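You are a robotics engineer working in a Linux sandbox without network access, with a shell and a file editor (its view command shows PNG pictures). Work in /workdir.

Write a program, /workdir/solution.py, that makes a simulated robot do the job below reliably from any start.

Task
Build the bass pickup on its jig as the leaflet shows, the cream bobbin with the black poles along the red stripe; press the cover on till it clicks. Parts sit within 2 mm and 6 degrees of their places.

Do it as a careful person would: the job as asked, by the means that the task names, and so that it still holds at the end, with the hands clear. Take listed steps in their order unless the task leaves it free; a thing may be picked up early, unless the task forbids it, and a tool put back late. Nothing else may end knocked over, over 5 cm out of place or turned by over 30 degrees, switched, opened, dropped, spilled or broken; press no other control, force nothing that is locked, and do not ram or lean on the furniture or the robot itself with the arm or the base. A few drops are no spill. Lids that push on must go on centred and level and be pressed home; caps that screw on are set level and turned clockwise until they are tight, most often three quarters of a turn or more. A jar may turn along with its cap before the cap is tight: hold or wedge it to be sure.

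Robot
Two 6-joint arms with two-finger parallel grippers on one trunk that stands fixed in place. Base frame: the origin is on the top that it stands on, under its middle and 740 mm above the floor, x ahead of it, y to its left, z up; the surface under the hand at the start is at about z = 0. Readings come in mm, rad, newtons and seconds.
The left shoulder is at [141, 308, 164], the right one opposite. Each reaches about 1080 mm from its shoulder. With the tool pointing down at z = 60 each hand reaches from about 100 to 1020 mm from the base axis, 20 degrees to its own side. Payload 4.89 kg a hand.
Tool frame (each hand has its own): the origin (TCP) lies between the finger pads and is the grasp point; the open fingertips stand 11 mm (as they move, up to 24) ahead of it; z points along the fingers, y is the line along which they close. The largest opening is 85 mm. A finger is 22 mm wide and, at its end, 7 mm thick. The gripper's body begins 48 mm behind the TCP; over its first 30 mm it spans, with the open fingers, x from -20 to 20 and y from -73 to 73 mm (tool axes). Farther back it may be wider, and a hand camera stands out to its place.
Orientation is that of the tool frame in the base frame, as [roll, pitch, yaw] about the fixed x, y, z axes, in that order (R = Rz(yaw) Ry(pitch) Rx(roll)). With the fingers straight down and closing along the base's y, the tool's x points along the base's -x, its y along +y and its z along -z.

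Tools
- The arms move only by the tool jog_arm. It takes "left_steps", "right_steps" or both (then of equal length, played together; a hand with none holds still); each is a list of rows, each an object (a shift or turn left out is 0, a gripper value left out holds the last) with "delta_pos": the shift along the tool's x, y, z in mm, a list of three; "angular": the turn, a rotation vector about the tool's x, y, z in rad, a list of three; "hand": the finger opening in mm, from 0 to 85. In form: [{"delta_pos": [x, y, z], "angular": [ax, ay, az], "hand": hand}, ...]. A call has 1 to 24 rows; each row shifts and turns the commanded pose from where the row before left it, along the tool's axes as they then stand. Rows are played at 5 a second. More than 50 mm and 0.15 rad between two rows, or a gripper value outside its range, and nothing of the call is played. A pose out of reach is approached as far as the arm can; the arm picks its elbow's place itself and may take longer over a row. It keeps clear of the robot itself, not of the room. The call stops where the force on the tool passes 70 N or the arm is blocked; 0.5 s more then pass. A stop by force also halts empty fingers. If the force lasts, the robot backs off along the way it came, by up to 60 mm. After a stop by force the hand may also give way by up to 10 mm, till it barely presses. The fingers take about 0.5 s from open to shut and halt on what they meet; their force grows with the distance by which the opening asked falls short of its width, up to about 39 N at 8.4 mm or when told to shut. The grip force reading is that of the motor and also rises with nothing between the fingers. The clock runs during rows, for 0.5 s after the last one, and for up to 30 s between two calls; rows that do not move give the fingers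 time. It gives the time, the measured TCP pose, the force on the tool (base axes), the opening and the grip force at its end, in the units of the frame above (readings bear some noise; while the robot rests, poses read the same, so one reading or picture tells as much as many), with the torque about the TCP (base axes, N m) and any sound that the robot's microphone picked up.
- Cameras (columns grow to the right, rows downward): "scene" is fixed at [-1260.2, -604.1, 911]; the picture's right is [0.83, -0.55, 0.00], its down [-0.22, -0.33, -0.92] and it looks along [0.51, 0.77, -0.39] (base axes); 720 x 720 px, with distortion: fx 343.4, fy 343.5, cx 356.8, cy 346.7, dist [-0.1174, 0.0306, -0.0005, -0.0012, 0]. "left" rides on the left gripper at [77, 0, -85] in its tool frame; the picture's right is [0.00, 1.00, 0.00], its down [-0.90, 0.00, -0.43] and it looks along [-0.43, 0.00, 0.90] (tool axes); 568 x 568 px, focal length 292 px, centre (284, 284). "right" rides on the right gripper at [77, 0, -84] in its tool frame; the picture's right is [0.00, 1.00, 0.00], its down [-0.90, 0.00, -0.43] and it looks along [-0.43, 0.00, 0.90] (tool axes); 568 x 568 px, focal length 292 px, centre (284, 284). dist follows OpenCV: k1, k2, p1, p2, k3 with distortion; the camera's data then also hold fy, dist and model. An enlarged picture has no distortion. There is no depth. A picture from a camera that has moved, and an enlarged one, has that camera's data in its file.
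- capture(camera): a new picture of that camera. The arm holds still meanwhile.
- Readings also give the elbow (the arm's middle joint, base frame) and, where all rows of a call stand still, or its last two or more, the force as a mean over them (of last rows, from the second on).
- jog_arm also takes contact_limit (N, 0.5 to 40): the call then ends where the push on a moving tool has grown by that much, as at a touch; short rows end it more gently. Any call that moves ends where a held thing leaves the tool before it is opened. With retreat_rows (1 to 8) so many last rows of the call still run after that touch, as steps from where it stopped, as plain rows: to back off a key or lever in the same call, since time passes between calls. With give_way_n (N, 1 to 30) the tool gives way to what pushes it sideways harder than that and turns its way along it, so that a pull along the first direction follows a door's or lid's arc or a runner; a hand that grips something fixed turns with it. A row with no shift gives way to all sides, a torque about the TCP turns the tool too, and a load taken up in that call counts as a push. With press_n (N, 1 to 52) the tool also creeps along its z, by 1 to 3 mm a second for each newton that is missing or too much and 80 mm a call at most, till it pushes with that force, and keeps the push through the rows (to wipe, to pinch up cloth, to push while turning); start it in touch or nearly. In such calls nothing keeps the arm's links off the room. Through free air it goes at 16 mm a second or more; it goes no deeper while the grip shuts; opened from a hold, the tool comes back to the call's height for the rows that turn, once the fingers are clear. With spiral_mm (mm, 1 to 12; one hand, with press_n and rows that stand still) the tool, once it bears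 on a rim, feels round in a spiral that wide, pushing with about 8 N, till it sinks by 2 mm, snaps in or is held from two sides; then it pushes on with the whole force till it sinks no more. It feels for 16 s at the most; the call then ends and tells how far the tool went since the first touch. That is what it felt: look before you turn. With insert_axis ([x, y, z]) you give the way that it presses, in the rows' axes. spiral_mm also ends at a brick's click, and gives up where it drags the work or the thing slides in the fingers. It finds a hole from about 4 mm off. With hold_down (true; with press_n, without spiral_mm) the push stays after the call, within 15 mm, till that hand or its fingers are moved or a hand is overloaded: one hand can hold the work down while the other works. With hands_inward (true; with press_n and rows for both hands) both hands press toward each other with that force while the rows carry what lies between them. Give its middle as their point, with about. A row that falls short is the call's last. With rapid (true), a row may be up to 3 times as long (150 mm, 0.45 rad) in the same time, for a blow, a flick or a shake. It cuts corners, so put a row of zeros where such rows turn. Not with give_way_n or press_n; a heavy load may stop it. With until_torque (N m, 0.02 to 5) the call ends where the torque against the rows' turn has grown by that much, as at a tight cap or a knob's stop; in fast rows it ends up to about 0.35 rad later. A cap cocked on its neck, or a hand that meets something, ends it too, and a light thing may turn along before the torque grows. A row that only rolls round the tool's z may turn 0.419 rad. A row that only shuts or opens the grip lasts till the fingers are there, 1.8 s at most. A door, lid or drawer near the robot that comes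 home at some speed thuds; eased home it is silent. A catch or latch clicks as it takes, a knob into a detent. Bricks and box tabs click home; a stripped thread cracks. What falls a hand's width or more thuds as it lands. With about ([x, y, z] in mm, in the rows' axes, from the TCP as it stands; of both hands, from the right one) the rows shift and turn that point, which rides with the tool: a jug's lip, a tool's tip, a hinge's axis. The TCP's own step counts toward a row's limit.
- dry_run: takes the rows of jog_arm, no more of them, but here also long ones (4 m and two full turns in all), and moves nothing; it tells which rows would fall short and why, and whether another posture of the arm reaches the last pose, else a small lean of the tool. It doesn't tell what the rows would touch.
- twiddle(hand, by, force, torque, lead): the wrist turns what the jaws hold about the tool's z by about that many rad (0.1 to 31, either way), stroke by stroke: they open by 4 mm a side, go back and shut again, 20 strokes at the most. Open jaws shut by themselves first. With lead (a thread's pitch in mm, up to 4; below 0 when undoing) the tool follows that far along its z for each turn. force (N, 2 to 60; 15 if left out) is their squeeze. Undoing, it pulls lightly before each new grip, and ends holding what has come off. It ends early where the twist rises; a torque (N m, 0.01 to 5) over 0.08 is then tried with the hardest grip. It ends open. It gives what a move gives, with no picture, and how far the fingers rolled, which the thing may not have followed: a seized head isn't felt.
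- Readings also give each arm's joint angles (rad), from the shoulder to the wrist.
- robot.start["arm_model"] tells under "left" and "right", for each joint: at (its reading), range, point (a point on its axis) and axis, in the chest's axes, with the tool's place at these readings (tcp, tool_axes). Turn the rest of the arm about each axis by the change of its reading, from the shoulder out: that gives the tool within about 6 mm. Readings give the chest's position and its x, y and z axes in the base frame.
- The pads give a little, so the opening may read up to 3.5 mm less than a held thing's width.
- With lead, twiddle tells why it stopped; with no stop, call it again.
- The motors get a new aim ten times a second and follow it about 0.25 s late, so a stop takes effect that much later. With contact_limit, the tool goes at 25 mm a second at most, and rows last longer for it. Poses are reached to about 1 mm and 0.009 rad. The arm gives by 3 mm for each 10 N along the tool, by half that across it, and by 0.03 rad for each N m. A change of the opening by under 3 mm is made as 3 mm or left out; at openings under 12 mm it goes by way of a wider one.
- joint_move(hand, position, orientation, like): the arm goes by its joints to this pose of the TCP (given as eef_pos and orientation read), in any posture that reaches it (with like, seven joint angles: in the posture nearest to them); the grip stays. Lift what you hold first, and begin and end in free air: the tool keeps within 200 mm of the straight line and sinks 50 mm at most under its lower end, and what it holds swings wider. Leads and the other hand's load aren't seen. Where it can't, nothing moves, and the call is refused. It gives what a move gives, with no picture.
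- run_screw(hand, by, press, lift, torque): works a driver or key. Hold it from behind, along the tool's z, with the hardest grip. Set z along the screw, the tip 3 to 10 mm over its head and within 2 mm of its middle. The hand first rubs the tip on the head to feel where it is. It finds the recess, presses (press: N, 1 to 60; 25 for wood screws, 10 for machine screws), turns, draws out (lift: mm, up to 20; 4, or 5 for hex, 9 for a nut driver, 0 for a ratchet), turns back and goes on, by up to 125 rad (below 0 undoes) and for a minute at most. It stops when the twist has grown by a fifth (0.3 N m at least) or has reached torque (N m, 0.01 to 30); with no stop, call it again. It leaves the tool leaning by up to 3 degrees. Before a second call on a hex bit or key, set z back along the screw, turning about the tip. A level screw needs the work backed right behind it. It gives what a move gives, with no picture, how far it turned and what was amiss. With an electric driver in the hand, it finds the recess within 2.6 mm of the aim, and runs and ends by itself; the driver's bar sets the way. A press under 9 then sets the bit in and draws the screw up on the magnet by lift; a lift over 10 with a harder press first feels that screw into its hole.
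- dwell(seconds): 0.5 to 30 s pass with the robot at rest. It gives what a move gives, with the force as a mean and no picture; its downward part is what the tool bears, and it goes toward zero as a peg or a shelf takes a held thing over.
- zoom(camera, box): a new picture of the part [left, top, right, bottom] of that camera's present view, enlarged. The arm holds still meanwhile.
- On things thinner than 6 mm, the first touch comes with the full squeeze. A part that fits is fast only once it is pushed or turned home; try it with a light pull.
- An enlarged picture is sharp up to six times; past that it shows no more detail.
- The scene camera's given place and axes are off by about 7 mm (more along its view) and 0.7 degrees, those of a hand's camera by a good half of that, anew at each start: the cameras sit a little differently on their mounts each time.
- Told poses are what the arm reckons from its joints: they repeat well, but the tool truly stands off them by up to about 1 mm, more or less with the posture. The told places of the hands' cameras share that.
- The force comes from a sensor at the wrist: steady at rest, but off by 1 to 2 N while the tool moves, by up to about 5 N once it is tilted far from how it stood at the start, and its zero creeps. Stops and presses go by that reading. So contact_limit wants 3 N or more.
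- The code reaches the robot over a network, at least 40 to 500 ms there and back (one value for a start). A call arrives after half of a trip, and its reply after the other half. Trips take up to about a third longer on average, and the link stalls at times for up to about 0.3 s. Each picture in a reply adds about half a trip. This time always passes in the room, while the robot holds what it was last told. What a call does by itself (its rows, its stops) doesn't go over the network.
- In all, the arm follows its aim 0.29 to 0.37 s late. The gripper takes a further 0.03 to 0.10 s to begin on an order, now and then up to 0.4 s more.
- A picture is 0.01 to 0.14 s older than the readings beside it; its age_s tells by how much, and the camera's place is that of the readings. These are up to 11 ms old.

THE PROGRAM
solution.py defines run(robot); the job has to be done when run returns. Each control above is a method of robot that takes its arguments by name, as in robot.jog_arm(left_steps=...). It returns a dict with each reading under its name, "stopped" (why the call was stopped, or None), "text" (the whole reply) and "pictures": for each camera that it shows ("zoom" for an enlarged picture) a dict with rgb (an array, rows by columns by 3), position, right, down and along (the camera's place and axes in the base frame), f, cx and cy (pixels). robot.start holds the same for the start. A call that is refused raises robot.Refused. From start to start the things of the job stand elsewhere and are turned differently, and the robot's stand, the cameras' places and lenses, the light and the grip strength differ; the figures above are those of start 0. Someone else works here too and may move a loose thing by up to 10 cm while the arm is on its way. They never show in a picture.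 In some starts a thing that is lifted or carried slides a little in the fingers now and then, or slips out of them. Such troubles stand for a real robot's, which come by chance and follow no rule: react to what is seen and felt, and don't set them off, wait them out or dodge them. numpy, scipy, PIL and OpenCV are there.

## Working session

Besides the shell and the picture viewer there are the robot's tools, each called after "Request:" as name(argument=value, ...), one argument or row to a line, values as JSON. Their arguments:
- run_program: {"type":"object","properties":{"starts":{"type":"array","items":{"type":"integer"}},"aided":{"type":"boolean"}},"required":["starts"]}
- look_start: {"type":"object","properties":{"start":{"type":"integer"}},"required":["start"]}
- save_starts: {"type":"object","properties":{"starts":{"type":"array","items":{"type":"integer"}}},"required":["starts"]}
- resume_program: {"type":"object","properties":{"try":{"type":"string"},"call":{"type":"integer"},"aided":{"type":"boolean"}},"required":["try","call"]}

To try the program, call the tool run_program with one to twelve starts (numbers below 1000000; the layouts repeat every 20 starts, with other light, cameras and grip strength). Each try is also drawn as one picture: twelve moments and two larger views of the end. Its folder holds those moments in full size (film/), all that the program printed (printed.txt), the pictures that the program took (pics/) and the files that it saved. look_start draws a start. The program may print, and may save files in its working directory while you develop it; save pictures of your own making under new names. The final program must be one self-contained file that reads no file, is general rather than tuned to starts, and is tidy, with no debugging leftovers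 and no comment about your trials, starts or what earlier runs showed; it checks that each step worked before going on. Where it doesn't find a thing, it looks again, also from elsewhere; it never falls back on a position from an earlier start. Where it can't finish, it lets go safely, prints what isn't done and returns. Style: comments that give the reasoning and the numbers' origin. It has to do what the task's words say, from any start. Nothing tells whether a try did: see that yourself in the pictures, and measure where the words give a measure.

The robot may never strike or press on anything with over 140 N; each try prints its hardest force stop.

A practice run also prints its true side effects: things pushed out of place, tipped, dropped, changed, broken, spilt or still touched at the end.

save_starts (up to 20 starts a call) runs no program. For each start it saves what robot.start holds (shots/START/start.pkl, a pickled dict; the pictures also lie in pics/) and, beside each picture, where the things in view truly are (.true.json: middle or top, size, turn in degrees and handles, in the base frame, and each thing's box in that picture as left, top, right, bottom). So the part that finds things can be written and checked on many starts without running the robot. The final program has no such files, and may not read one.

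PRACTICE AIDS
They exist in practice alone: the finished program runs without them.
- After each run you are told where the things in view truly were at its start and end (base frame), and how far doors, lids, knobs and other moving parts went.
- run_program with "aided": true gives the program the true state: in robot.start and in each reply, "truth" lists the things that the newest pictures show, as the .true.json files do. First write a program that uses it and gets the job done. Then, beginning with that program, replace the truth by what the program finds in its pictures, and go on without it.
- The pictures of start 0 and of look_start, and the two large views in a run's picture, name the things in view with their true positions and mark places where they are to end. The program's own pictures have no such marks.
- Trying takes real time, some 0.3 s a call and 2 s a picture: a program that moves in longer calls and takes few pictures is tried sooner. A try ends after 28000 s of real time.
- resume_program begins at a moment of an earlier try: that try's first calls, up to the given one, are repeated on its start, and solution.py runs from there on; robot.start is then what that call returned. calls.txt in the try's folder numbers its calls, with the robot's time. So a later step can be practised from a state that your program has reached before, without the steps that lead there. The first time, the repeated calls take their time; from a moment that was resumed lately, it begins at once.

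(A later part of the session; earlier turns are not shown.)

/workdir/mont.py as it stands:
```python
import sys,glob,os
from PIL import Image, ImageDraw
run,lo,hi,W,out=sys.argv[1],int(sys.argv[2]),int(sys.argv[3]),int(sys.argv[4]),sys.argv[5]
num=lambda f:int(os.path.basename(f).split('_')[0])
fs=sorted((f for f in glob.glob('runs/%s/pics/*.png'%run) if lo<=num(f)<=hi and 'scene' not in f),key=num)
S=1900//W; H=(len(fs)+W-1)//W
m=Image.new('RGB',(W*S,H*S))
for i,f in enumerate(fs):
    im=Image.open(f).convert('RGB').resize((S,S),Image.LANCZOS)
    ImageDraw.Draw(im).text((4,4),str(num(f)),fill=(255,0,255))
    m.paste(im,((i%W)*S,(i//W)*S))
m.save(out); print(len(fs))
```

Request:
run_program(
  starts=[500,603,611,615,618,614,608,605,612,613,616,607],
)

```text
start 500: the program ran to its end; ended at 677 s after 517 calls; force stops 0; side effects: none; picture: runs/042_start500/film.png
truly, at the start (base frame, mm): brass baseplate middle [310.0, 225.0, 22.0], turned -90.0 degrees; cream wound bobbin middle [290.0, 70.0, 16.0], turned -93.0 degrees; black pole piece middle [246.0, 329.0, 9.0], turned -68.0 degrees; black pole piece middle [290.0, 317.0, 9.0], turned 93.0 degrees; black wound bobbin middle [340.0, 70.0, 16.0], turned -87.0 degrees; silver pole piece middle [286.0, -228.0, 9.0], turned -149.0 degrees; silver pole piece middle [326.0, -207.0, 9.0], turned -51.0 degrees; pickup cover middle [317.0, -132.0, 14.0], turned -21.0 degrees; leaflet middle [493.0, 65.0, 133.0], turned -91.0 degrees; board wiper middle [750.0, 0.0, 75.0], turned -10.0 degrees; blue parts board middle [235.0, 70.0, 9.0], turned -90.0 degrees; pickup jig middle [205.0, 70.0, 23.0], turned -90.0 degrees; drum tension gauge middle [760.0, 260.0, 112.0], turned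 -90.0 degrees
truly, at the end (base frame, mm): brass baseplate middle [206.0, 69.0, 34.0], turned -90.0 degrees; cream wound bobbin middle [194.0, 70.0, 39.0], turned -90.0 degrees; black pole piece middle [194.0, 79.0, 41.0], turned -25.0 degrees; black pole piece middle [194.0, 41.0, 41.0], turned -141.0 degrees; black pole piece middle [194.0, 98.0, 41.0], turned -12.0 degrees; black pole piece middle [194.0, 60.0, 41.0], turned 7.0 degrees; black wound bobbin middle [218.0, 70.0, 39.0], turned -90.0 degrees; silver pole piece middle [218.0, 79.0, 41.0], turned -157.0 degrees; silver pole piece middle [218.0, 41.0, 41.0], turned -80.0 degrees; silver pole piece middle [218.0, 98.0, 41.0], turned 56.0 degrees; silver pole piece middle [218.0, 60.0, 41.0], turned 13.0 degrees; pickup cover middle [206.0, 69.0, 43.0], turned -90.0 degrees
stopped in row 5 (left hand): the held thing left the tool; the commanded pose is now the measured one; trying again
the left arm did not reach its goal; trying again
The pickup is built.

start 603: the program ran to its end; ended at 785 s after 613 calls; force stops 0; side effects: none; picture: runs/042_start603/film.png
truly, at the start (base frame, mm): brass baseplate middle [310.0, 225.0, 22.0], turned -90.0 degrees; cream wound bobbin middle [346.0, -27.0, 16.0], turned 21.0 degrees; black wound bobbin middle [373.0, 89.0, 16.0], turned -92.0 degrees; pickup cover middle [287.0, -139.0, 14.0], turned 174.0 degrees; leaflet middle [508.0, 79.0, 133.0], turned -89.0 degrees; drum key middle [729.0, 399.0, 66.0], turned -70.0 degrees; board wiper middle [750.0, 0.0, 75.0], turned -10.0 degrees; drum tension gauge middle [760.0, 260.0, 112.0], turned -90.0 degrees; blue parts board middle [235.0, 70.0, 9.0], turned -90.0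 degrees; pickup jig middle [205.0, 70.0, 23.0], turned -90.0 degrees
truly, at the end (base frame, mm): brass baseplate middle [206.0, 70.0, 34.0], turned -90.0 degrees; cream wound bobbin middle [194.0, 70.0, 39.0], turned -90.0 degrees; black pole piece middle [194.0, 42.0, 41.0], turned -86.0 degrees; black pole piece middle [194.0, 98.0, 41.0], turned -10.0 degrees; black pole piece middle [194.0, 79.0, 41.0], turned 123.0 degrees; black pole piece middle [194.0, 61.0, 41.0], turned 100.0 degrees; black wound bobbin middle [218.0, 70.0, 39.0], turned -90.0 degrees; silver pole piece middle [218.0, 61.0, 41.0], turned 103.0 degrees; silver pole piece middle [218.0, 42.0, 41.0], turned -169.0 degrees; silver pole piece middle [218.0, 80.0, 41.0], turned -12.0 degrees; silver pole piece middle [218.0, 99.0, 41.0], turned 144.0 degrees; pickup cover middle [206.0, 70.0, 43.0], turned 90.0 degrees
stopped in row 5 (left hand): the held thing left the tool; the commanded pose is now the measured one; trying again
The pickup is built.

start 611: the program ran to its end; ended at 745 s after 483 calls; force stops 0; side effects: none; picture: runs/042_start611/film.png
truly, at the start (base frame, mm): brass baseplate middle [310.0, 175.0, 22.0], turned -90.0 degrees; cream wound bobbin middle [371.0, 126.0, 16.0], turned -98.0 degrees; black pole piece middle [349.0, 294.0, 9.0], turned -50.0 degrees; black wound bobbin middle [340.0, 20.0, 16.0], turned -87.0 degrees; silver pole piece middle [124.0, -191.0, 18.0], turned -19.0 degrees; pickup cover middle [334.0, -114.0, 14.0], turned -170.0 degrees; leaflet middle [505.0, 20.0, 133.0], turned -90.0 degrees; board wiper middle [750.0, -50.0, 75.0], turned -10.0 degrees; drum key middle [729.0, 349.0, 66.0], turned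 -70.0 degrees; drum tension gauge middle [760.0, 210.0, 112.0], turned -90.0 degrees; blue parts board middle [235.0, 20.0, 9.0], turned -90.0 degrees
truly, at the end (base frame, mm): brass baseplate middle [206.0, 19.0, 34.0], turned -90.0 degrees; cream wound bobbin middle [194.0, 19.0, 39.0], turned -90.0 degrees; black pole piece middle [194.0, 10.0, 41.0], turned -11.0 degrees; black pole piece middle [194.0, -9.0, 41.0], turned -143.0 degrees; black pole piece middle [194.0, 48.0, 41.0], turned -113.0 degrees; black pole piece middle [194.0, 29.0, 41.0], turned 106.0 degrees; black wound bobbin middle [218.0, 19.0, 39.0], turned -90.0 degrees; silver pole piece middle [217.0, 47.0, 41.0], turned -25.0 degrees; silver pole piece middle [218.0, 9.0, 41.0], turned 77.0 degrees; silver pole piece middle [218.0, 28.0, 41.0], turned 30.0 degrees; silver pole piece middle [217.0, -10.0, 41.0], turned 126.0 degrees; pickup cover middle [206.0, 19.0, 43.0], turned 90.0 degrees
The pickup is built.

start 615: the program ran to its end; ended at 818 s after 506 calls; force stops 0; side effects: none; picture: runs/042_start615/film.png
truly, at the start (base frame, mm): brass baseplate middle [410.0, 225.0, 22.0], turned -90.0 degrees; cream wound bobbin middle [401.0, 19.0, 16.0], turned 175.0 degrees; black pole piece middle [268.0, -137.0, 18.0], turned 151.0 degrees; black pole piece middle [280.0, 273.0, 18.0], turned 39.0 degrees; black pole piece middle [297.0, 321.0, 9.0], turned 13.0 degrees; black wound bobbin middle [473.0, 36.0, 16.0], turned -87.0 degrees; silver pole piece middle [348.0, -214.0, 9.0], turned 5.0 degrees; silver pole piece middle [352.0, -181.0, 9.0], turned 98.0 degrees; pickup cover middle [444.0, -71.0, 14.0], turned -139.0 degrees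; leaflet middle [608.0, 61.0, 133.0], turned -91.0 degrees; drum key middle [829.0, 399.0, 66.0], turned -70.0 degrees; pickup jig middle [305.0, 70.0, 23.0], turned -90.0 degrees; blue parts board middle [335.0, 70.0, 9.0], turned -90.0 degrees; drum tension gauge middle [860.0, 260.0, 112.0], turned -90.0 degrees
truly, at the end (base frame, mm): brass baseplate middle [306.0, 69.0, 34.0], turned -90.0 degrees; cream wound bobbin middle [294.0, 69.0, 39.0], turned -90.0 degrees; black pole piece middle [294.0, 98.0, 41.0], turned -144.0 degrees; black pole piece middle [294.0, 79.0, 41.0], turned -53.0 degrees; black pole piece middle [294.0, 40.0, 41.0], turned 136.0 degrees; black pole piece middle [294.0, 60.0, 41.0], turned -79.0 degrees; black wound bobbin middle [318.0, 69.0, 39.0], turned -90.0 degrees; silver pole piece middle [318.0, 79.0, 41.0], turned 55.0 degrees; silver pole piece middle [318.0, 41.0, 41.0], turned 76.0 degrees; silver pole piece middle [318.0, 97.0, 41.0], turned -34.0 degrees; silver pole piece middle [318.0, 60.0, 41.0], turned 56.0 degrees; pickup cover middle [306.0, 69.0, 43.0], turned 90.0 degrees
the bobbin is not as it looked from afar; trying again
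The pickup is built.

start 618: the program ran to its end; ended at 639 s after 479 calls; force stops 0; side effects: none; picture: runs/042_start618/film.png
truly, at the start (base frame, mm): brass baseplate middle [360.0, 175.0, 22.0], turned -90.0 degrees; cream wound bobbin middle [340.0, 20.0, 16.0], turned -93.0 degrees; black pole piece middle [406.0, 282.0, 9.0], turned 29.0 degrees; black wound bobbin middle [428.0, 36.0, 16.0], turned -93.0 degrees; silver pole piece middle [316.0, -128.0, 18.0], turned -129.0 degrees; pickup cover middle [404.0, -134.0, 14.0], turned -113.0 degrees; leaflet middle [555.0, 20.0, 133.0], turned -90.0 degrees; drum tension gauge middle [810.0, 210.0, 112.0], turned -90.0 degrees; blue parts board middle [285.0, 20.0, 9.0], turned -90.0 degrees
truly, at the end (base frame, mm): brass baseplate middle [255.0, 20.0, 34.0], turned -90.0 degrees; cream wound bobbin middle [244.0, 20.0, 39.0], turned -90.0 degrees; black pole piece middle [244.0, 30.0, 41.0], turned -147.0 degrees; black pole piece middle [244.0, 11.0, 41.0], turned 21.0 degrees; black pole piece middle [244.0, 49.0, 41.0], turned 144.0 degrees; black pole piece middle [244.0, -8.0, 41.0], turned -58.0 degrees; black wound bobbin middle [267.0, 20.0, 39.0], turned -90.0 degrees; silver pole piece middle [267.0, 11.0, 41.0], turned -171.0 degrees; silver pole piece middle [268.0, 49.0, 41.0], turned -60.0 degrees; silver pole piece middle [267.0, -9.0, 41.0], turned -170.0 degrees; silver pole piece middle [267.0, 29.0, 41.0], turned -11.0 degrees; pickup cover middle [255.0, 20.0, 43.0], turned -90.0 degrees
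stopped in row 5 (right hand): the held thing left the tool; the commanded pose is now the measured one; trying again
there is no room to take the bobbin; trying again
there is no room to take the bobbin; trying again
stopped in row 5 (right hand): the held thing left the tool; the commanded pose is now the measured one; trying again
The pickup is built.

start 614: the program ran to its end; ended at 812 s after 510 calls; force stops 0; side effects: none; picture: runs/042_start614/film.png
truly, at the start (base frame, mm): brass baseplate middle [410.0, 125.0, 22.0], turned -90.0 degrees; cream wound bobbin middle [477.0, 48.0, 16.0], turned 89.0 degrees; black pole piece middle [454.0, 251.0, 9.0], turned 106.0 degrees; black wound bobbin middle [431.0, -29.0, 16.0], turned -87.0 degrees; silver pole piece middle [452.0, -324.0, 9.0], turned -52.0 degrees; pickup cover middle [434.0, -189.0, 14.0], turned 145.0 degrees; leaflet middle [608.0, -55.0, 133.0], turned -89.0 degrees; drum key middle [829.0, 299.0, 66.0], turned -70.0 degrees; drum tension gauge middle [860.0, 160.0, 112.0], turned -90.0 degrees; blue parts board middle [335.0, -30.0, 9.0], turned -90.0 degrees; pickup jig middle [305.0, -30.0, 23.0], turned -90.0 degrees; glockenspiel middle [890.0, 600.0, 80.0], turned -90.0 degrees
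truly, at the end (base frame, mm): brass baseplate middle [305.0, -30.0, 34.0], turned -90.0 degrees; cream wound bobbin middle [294.0, -30.0, 39.0], turned -90.0 degrees; black pole piece middle [294.0, -40.0, 41.0], turned 123.0 degrees; black pole piece middle [294.0, -2.0, 41.0], turned 146.0 degrees; black pole piece middle [294.0, -21.0, 41.0], turned 10.0 degrees; black pole piece middle [294.0, -59.0, 41.0], turned 12.0 degrees; black wound bobbin middle [317.0, -30.0, 39.0], turned -90.0 degrees; silver pole piece middle [317.0, -2.0, 41.0], turned -81.0 degrees; silver pole piece middle [317.0, -21.0, 41.0], turned 11.0 degrees; silver pole piece middle [317.0, -40.0, 41.0], turned 56.0 degrees; silver pole piece middle [317.0, -59.0, 41.0], turned 35.0 degrees; pickup cover middle [305.0, -30.0, 43.0], turned 90.0 degrees
stopped in row 17 (right hand): the held thing left the tool; the commanded pose is now the measured one; trying again
the pole is no longer where it was; trying again
The pickup is built.

start 608: the program ran to its end; ended at 766 s after 594 calls; force stops 0; side effects: none; picture: runs/042_start608/film.png
truly, at the start (base frame, mm): brass baseplate middle [410.0, 225.0, 22.0], turned -90.0 degrees; cream wound bobbin middle [390.0, 70.0, 16.0], turned -93.0 degrees; black pole piece middle [366.0, 141.0, 18.0], turned 117.0 degrees; black wound bobbin middle [440.0, 70.0, 16.0], turned -87.0 degrees; pickup cover middle [447.0, -102.0, 14.0], turned 78.0 degrees; leaflet middle [601.0, 12.0, 133.0], turned -89.0 degrees; board wiper middle [850.0, 0.0, 75.0], turned -10.0 degrees; blue parts board middle [335.0, 70.0, 9.0], turned -90.0 degrees; drum key middle [829.0, 399.0, 66.0], turned -70.0 degrees; pickup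 jig middle [305.0, 70.0, 23.0], turned -90.0 degrees
truly, at the end (base frame, mm): brass baseplate middle [306.0, 69.0, 34.0], turned -90.0 degrees; cream wound bobbin middle [294.0, 69.0, 39.0], turned -90.0 degrees; black pole piece middle [294.0, 41.0, 41.0], turned -67.0 degrees; black pole piece middle [294.0, 79.0, 41.0], turned 80.0 degrees; black pole piece middle [294.0, 60.0, 41.0], turned -38.0 degrees; black pole piece middle [294.0, 98.0, 41.0], turned 57.0 degrees; black wound bobbin middle [317.0, 69.0, 39.0], turned -90.0 degrees; silver pole piece middle [317.0, 59.0, 41.0], turned 55.0 degrees; silver pole piece middle [317.0, 97.0, 41.0], turned -169.0 degrees; silver pole piece middle [318.0, 40.0, 41.0], turned -167.0 degrees; silver pole piece middle [317.0, 79.0, 41.0], turned 8.0 degrees; pickup cover middle [306.0, 69.0, 43.0], turned 90.0 degrees
stopped in row 9 (left hand): the held thing left the tool; the commanded pose is now the measured one; trying again
the black bobbin is not in its seat; trying again
there is no room to take the bobbin; trying again
there is no room to take the bobbin; trying again
there is no room to take the bobbin; trying again
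there is no room to take the bobbin; trying again
The pickup is built.

start 605: the program ran to its end; ended at 680 s after 475 calls; force stops 0; side effects: none; picture: runs/042_start605/film.png
truly, at the start (base frame, mm): brass baseplate middle [410.0, 225.0, 22.0], turned -90.0 degrees; cream wound bobbin middle [398.0, 85.0, 16.0], turned 92.0 degrees; black pole piece middle [341.0, 208.0, 18.0], turned 136.0 degrees; black pole piece middle [278.0, 337.0, 9.0], turned 172.0 degrees; black wound bobbin middle [460.0, 31.0, 16.0], turned 112.0 degrees; silver pole piece middle [334.0, -158.0, 18.0], turned -18.0 degrees; pickup cover middle [444.0, -90.0, 14.0], turned -176.0 degrees; leaflet middle [614.0, -28.0, 133.0], turned -91.0 degrees; blue parts board middle [335.0, 70.0, 9.0], turned -90.0 degrees; pickup jig middle [305.0, 70.0, 23.0], turned -90.0 degrees; board wiper middle [850.0, 0.0, 75.0], turned -10.0 degrees; drum key middle [829.0, 399.0, 66.0], turned -70.0 degrees
truly, at the end (base frame, mm): brass baseplate middle [306.0, 69.0, 34.0], turned -90.0 degrees; cream wound bobbin middle [294.0, 69.0, 39.0], turned -90.0 degrees; black pole piece middle [294.0, 79.0, 41.0], turned -78.0 degrees; black pole piece middle [294.0, 60.0, 41.0], turned 70.0 degrees; black pole piece middle [294.0, 97.0, 41.0], turned 100.0 degrees; black pole piece middle [294.0, 41.0, 41.0], turned 81.0 degrees; black wound bobbin middle [317.0, 69.0, 39.0], turned -90.0 degrees; silver pole piece middle [317.0, 98.0, 41.0], turned 16.0 degrees; silver pole piece middle [318.0, 60.0, 41.0], turned 13.0 degrees; silver pole piece middle [318.0, 79.0, 41.0], turned -166.0 degrees; silver pole piece middle [318.0, 41.0, 41.0], turned -61.0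 degrees; pickup cover middle [306.0, 69.0, 43.0], turned 90.0 degrees
stopped in row 5 (left hand): the held thing left the tool; the commanded pose is now the measured one; trying again
The pickup is built.

start 612: the program ran to its end; ended at 3738 s after 2279 calls; force stops 0; side effects: none; picture: runs/042_start612/film.png
truly, at the start (base frame, mm): brass baseplate middle [360.0, 125.0, 22.0], turned -90.0 degrees; cream wound bobbin middle [340.0, -30.0, 16.0], turned -93.0 degrees; black pole piece middle [404.0, 212.0, 5.0], turned 179.0 degrees; black pole piece middle [156.0, -110.0, 18.0], turned 52.0 degrees; black pole piece middle [301.0, 148.0, 18.0], turned -89.0 degrees; black wound bobbin middle [405.0, -78.0, 16.0], turned 101.0 degrees; silver pole piece middle [155.0, 122.0, 18.0], turned 51.0 degrees; silver pole piece middle [186.0, -323.0, 9.0], turned 84.0 degrees; silver pole piece middle [373.0, -324.0, 9.0], turned -132.0 degrees; pickup cover middle [394.0, -246.0, 12.0], turned -170.0 degrees; leaflet middle [555.0, -30.0, 133.0], turned -90.0 degrees; drum tension gauge middle [810.0, 160.0, 112.0], turned -90.0 degrees; drum key middle [779.0, 299.0, 66.0], turned -70.0 degrees; board wiper middle [800.0, -100.0, 75.0], turned -10.0 degrees; blue parts board middle [285.0, -30.0, 9.0], turned -90.0 degrees; pickup jig middle [255.0, -30.0, 23.0], turned -90.0 degrees
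truly, at the end (base frame, mm): brass baseplate middle [254.0, -30.0, 34.0], turned -90.0 degrees; cream wound bobbin middle [242.0, -30.0, 39.0], turned -91.0 degrees; black pole piece middle [404.0, 212.0, 5.0], turned 179.0 degrees; black pole piece middle [156.0, -110.0, 18.0], turned 52.0 degrees; black pole piece middle [301.0, 148.0, 18.0], turned -89.0 degrees; black wound bobbin middle [284.0, -29.0, 41.0], turned -90.0 degrees; silver pole piece middle [155.0, 122.0, 18.0], turned 51.0 degrees; silver pole piece middle [285.0, -182.0, 18.0], turned -32.0 degrees; silver pole piece middle [186.0, -323.0, 9.0], turned 84.0 degrees; silver pole piece middle [373.0, -324.0, 9.0], turned -132.0 degrees; pickup cover middle [395.0, -252.0, 11.0], turned -164.0 degrees
the bobbin is no longer where it was; trying again
the black bobbin will not go in; trying again
the black bobbin will not go in; trying again
the black bobbin will not go in; trying again
stopped in row 5 (right hand): the held thing left the tool; the commanded pose is now the measured one; trying again
stopped in row 9 (right hand): the held thing left the tool; the commanded pose is now the measured one; trying again
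the black bobbin will not go in; trying again
stopped in row 5 (right hand): the held thing left the tool; the commanded pose is now the measured one; trying again
stopped in row 6 (right hand): the held thing left the tool; the commanded pose is now the measured one; trying again
the black bobbin is not in its seat; trying again
the black bobbin will not go in; trying again
stopped in row 7 (right hand): the held thing left the tool; the commanded pose is now the measured one; trying again
the black bobbin is not in its seat; trying again
Stopped: the black bobbin is not in its seat
Not done: black bobbin, silver pole, silver pole, silver pole, silver pole, black pole, black pole, black pole, black pole, cover

start 613: the program ran to its end; ended at 708 s after 465 calls; force stops 0; side effects: none; picture: runs/042_start613/film.png
truly, at the start (base frame, mm): brass baseplate middle [310.0, 125.0, 22.0], turned -90.0 degrees; cream wound bobbin middle [317.0, -85.0, 16.0], turned -53.0 degrees; black wound bobbin middle [373.0, -246.0, 16.0], turned -78.0 degrees; pickup cover middle [310.0, -185.0, 14.0], turned -94.0 degrees; leaflet middle [513.0, -35.0, 133.0], turned -91.0 degrees; board wiper middle [750.0, -100.0, 75.0], turned -10.0 degrees; drum tension gauge middle [760.0, 160.0, 112.0], turned -90.0 degrees; drum key middle [729.0, 299.0, 66.0], turned -70.0 degrees; blue parts board middle [235.0, -30.0, 9.0], turned -90.0 degrees; pickup jig middle [205.0, -30.0, 23.0], turned -90.0 degrees
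truly, at the end (base frame, mm): brass baseplate middle [206.0, -30.0, 34.0], turned -90.0 degrees; cream wound bobbin middle [194.0, -30.0, 39.0], turned -90.0 degrees; black pole piece middle [194.0, -40.0, 41.0], turned -56.0 degrees; black pole piece middle [194.0, -21.0, 41.0], turned -58.0 degrees; black pole piece middle [194.0, -2.0, 41.0], turned 99.0 degrees; black pole piece middle [194.0, -59.0, 41.0], turned 12.0 degrees; black wound bobbin middle [218.0, -30.0, 39.0], turned -90.0 degrees; silver pole piece middle [217.0, -59.0, 41.0], turned -148.0 degrees; silver pole piece middle [218.0, -40.0, 41.0], turned -32.0 degrees; silver pole piece middle [218.0, -21.0, 41.0], turned 55.0 degrees; silver pole piece middle [218.0, -2.0, 41.0], turned 53.0 degrees; pickup cover middle [206.0, -30.0, 43.0], turned -90.0 degrees
The pickup is built.

start 616: the program ran to its end; ended at 690 s after 543 calls; force stops 0; side effects: none; picture: runs/042_start616/film.png
truly, at the start (base frame, mm): brass baseplate middle [360.0, 175.0, 22.0], turned -90.0 degrees; cream wound bobbin middle [340.0, 20.0, 16.0], turned -93.0 degrees; black pole piece middle [316.0, 181.0, 18.0], turned 113.0 degrees; black pole piece middle [308.0, 143.0, 18.0], turned 54.0 degrees; black wound bobbin middle [388.0, -74.0, 16.0], turned 134.0 degrees; pickup cover middle [371.0, -176.0, 14.0], turned -89.0 degrees; leaflet middle [561.0, 33.0, 133.0], turned -89.0 degrees; board wiper middle [800.0, -50.0, 75.0], turned -10.0 degrees; drum tension gauge middle [810.0, 210.0, 112.0], turned -90.0 degrees; drum key middle [779.0, 349.0, 66.0], turned -70.0 degrees; blue parts board middle [285.0, 20.0, 9.0], turned -90.0 degrees; pickup jig middle [255.0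, 20.0, 23.0], turned -90.0 degrees
truly, at the end (base frame, mm): brass baseplate middle [255.0, 20.0, 34.0], turned -90.0 degrees; cream wound bobbin middle [243.0, 20.0, 39.0], turned -90.0 degrees; black pole piece middle [243.0, 10.0, 41.0], turned 122.0 degrees; black pole piece middle [243.0, 29.0, 41.0], turned 159.0 degrees; black pole piece middle [243.0, -9.0, 41.0], turned 146.0 degrees; black pole piece middle [243.0, 48.0, 41.0], turned 101.0 degrees; black wound bobbin middle [266.0, 20.0, 39.0], turned -90.0 degrees; silver pole piece middle [266.0, 48.0, 41.0], turned 4.0 degrees; silver pole piece middle [266.0, -9.0, 41.0], turned -12.0 degrees; silver pole piece middle [266.0, 10.0, 41.0], turned 111.0 degrees; silver pole piece middle [266.0, 29.0, 41.0], turned -166.0 degrees; pickup cover middle [255.0, 20.0, 43.0], turned -90.0 degrees
this pole has the other colour; trying again
this pole has the other colour; trying again
this pole has the other colour; trying again
this pole has the other colour; trying again
the pole is no longer where it was; trying again
The pickup is built.

start 607: the program ran to its end; ended at 672 s after 556 calls; force stops 0; side effects: none; picture: runs/042_start607/film.png
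truly, at the start (base frame, mm): brass baseplate middle [410.0, 175.0, 22.0], turned -90.0 degrees; cream wound bobbin middle [458.0, -10.0, 16.0], turned 58.0 degrees; black wound bobbin middle [440.0, -108.0, 16.0], turned -87.0 degrees; pickup cover middle [374.0, -154.0, 14.0], turned -112.0 degrees; drum key middle [829.0, 349.0, 66.0], turned -70.0 degrees; leaflet middle [603.0, 48.0, 133.0], turned -90.0 degrees; drum tension gauge middle [860.0, 210.0, 112.0], turned -90.0 degrees; blue parts board middle [335.0, 20.0, 9.0], turned -90.0 degrees; pickup jig middle [305.0, 20.0, 23.0], turned -90.0 degrees; board wiper middle [850.0, -50.0, 75.0], turned -10.0 degrees
truly, at the end (base frame, mm): brass baseplate middle [305.0, 20.0, 34.0], turned -90.0 degrees; cream wound bobbin middle [294.0, 20.0, 39.0], turned -90.0 degrees; black pole piece middle [294.0, 11.0, 41.0], turned -15.0 degrees; black pole piece middle [294.0, 30.0, 41.0], turned -79.0 degrees; black pole piece middle [294.0, 49.0, 41.0], turned -58.0 degrees; black pole piece middle [294.0, -8.0, 41.0], turned 102.0 degrees; black wound bobbin middle [317.0, 20.0, 39.0], turned -90.0 degrees; silver pole piece middle [317.0, -8.0, 41.0], turned -35.0 degrees; silver pole piece middle [317.0, 49.0, 41.0], turned -19.0 degrees; silver pole piece middle [317.0, 11.0, 41.0], turned 37.0 degrees; silver pole piece middle [317.0, 30.0, 41.0], turned 103.0 degrees; pickup cover middle [305.0, 20.0, 43.0], turned -90.0 degrees
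the pole is no longer where it was; trying again
The pickup is built.
```

```bash
cd /workdir; cmp solution.py runs/042_start612/solution.py && echo same; grep -c "#dev\|open(" solution.py; timeout 40 python3 mont.py 042_start612 120 230 6 m1.png
```

```text
same
0
21
```

View /workdir/m1.png

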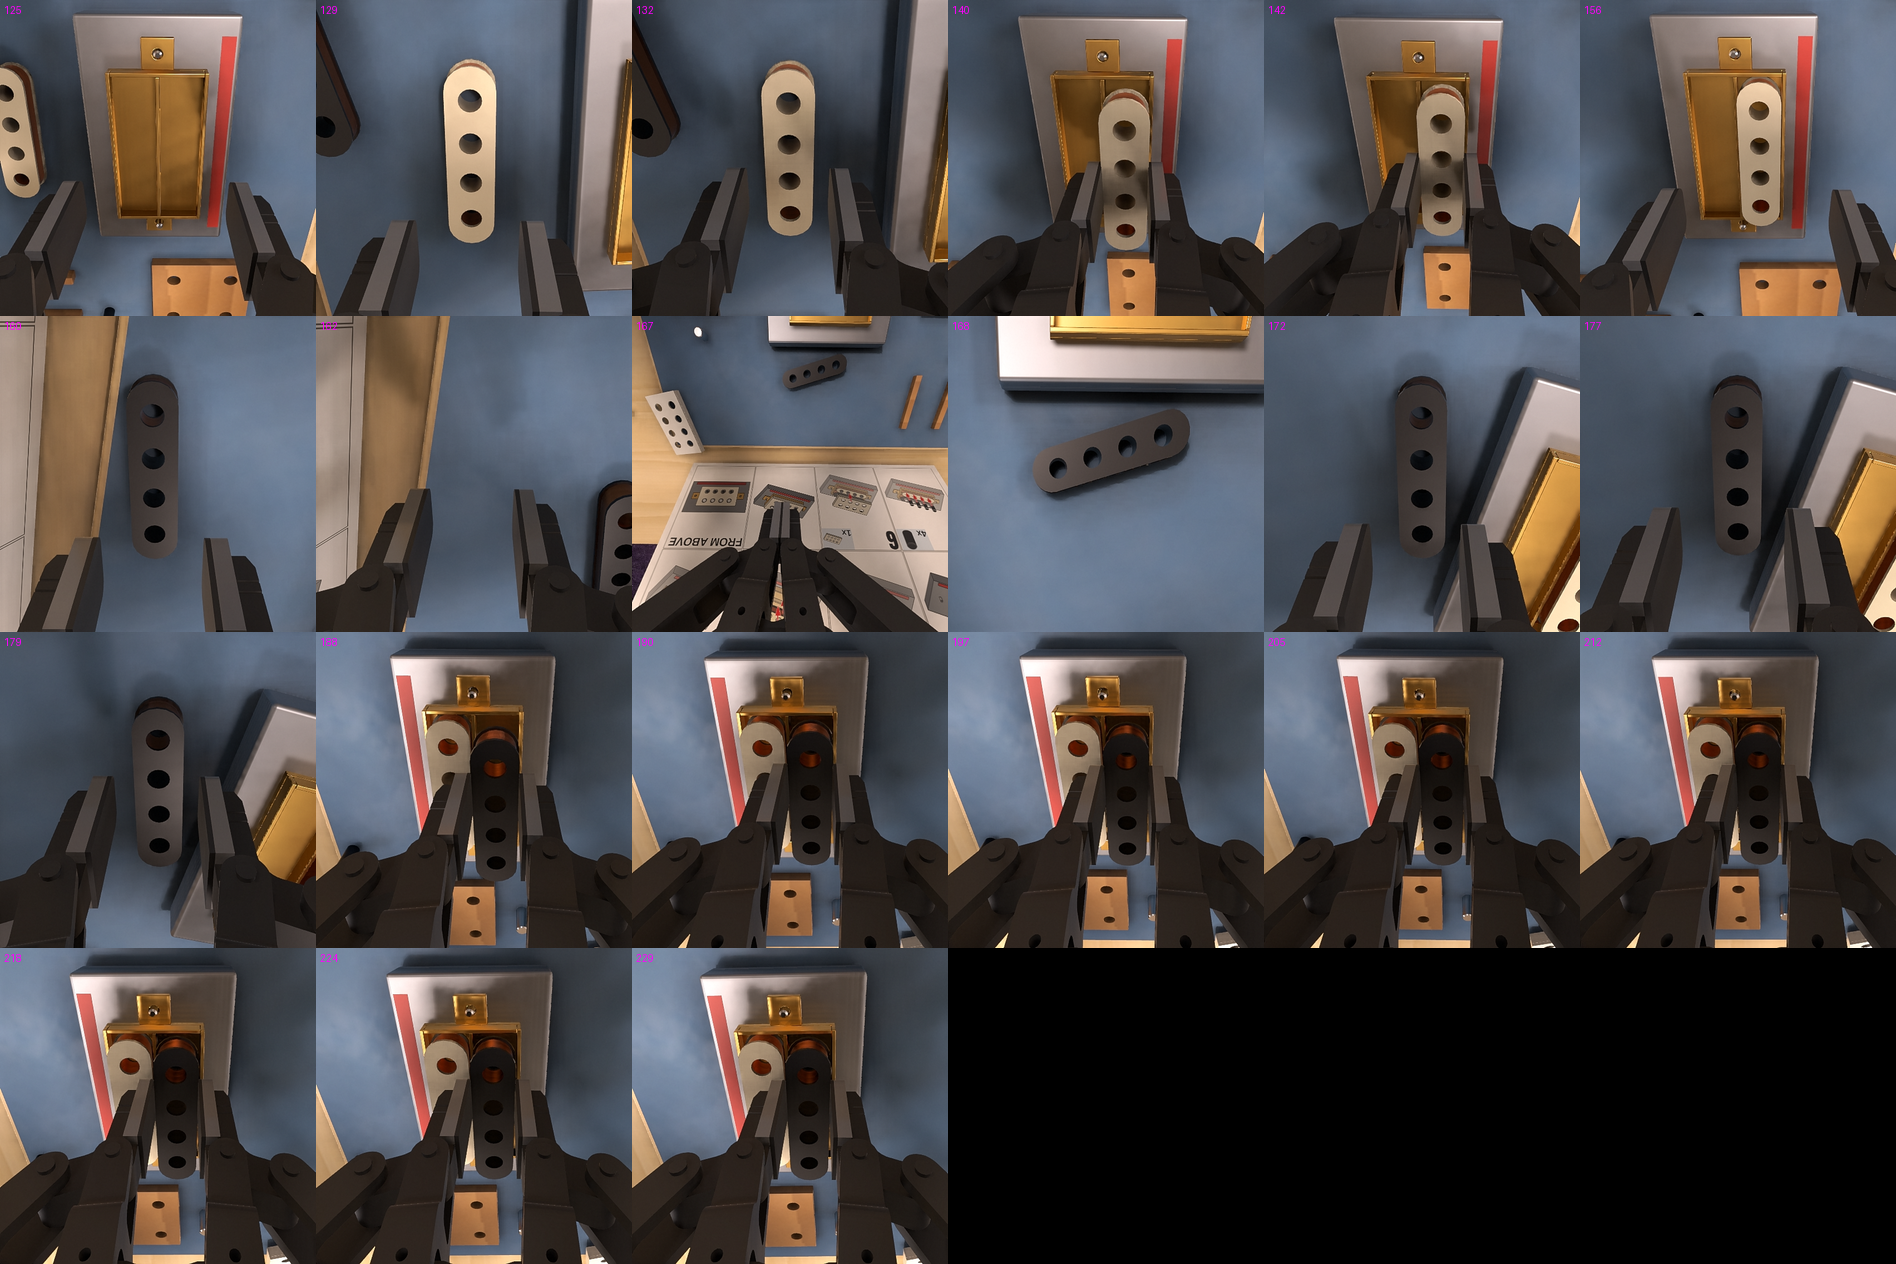

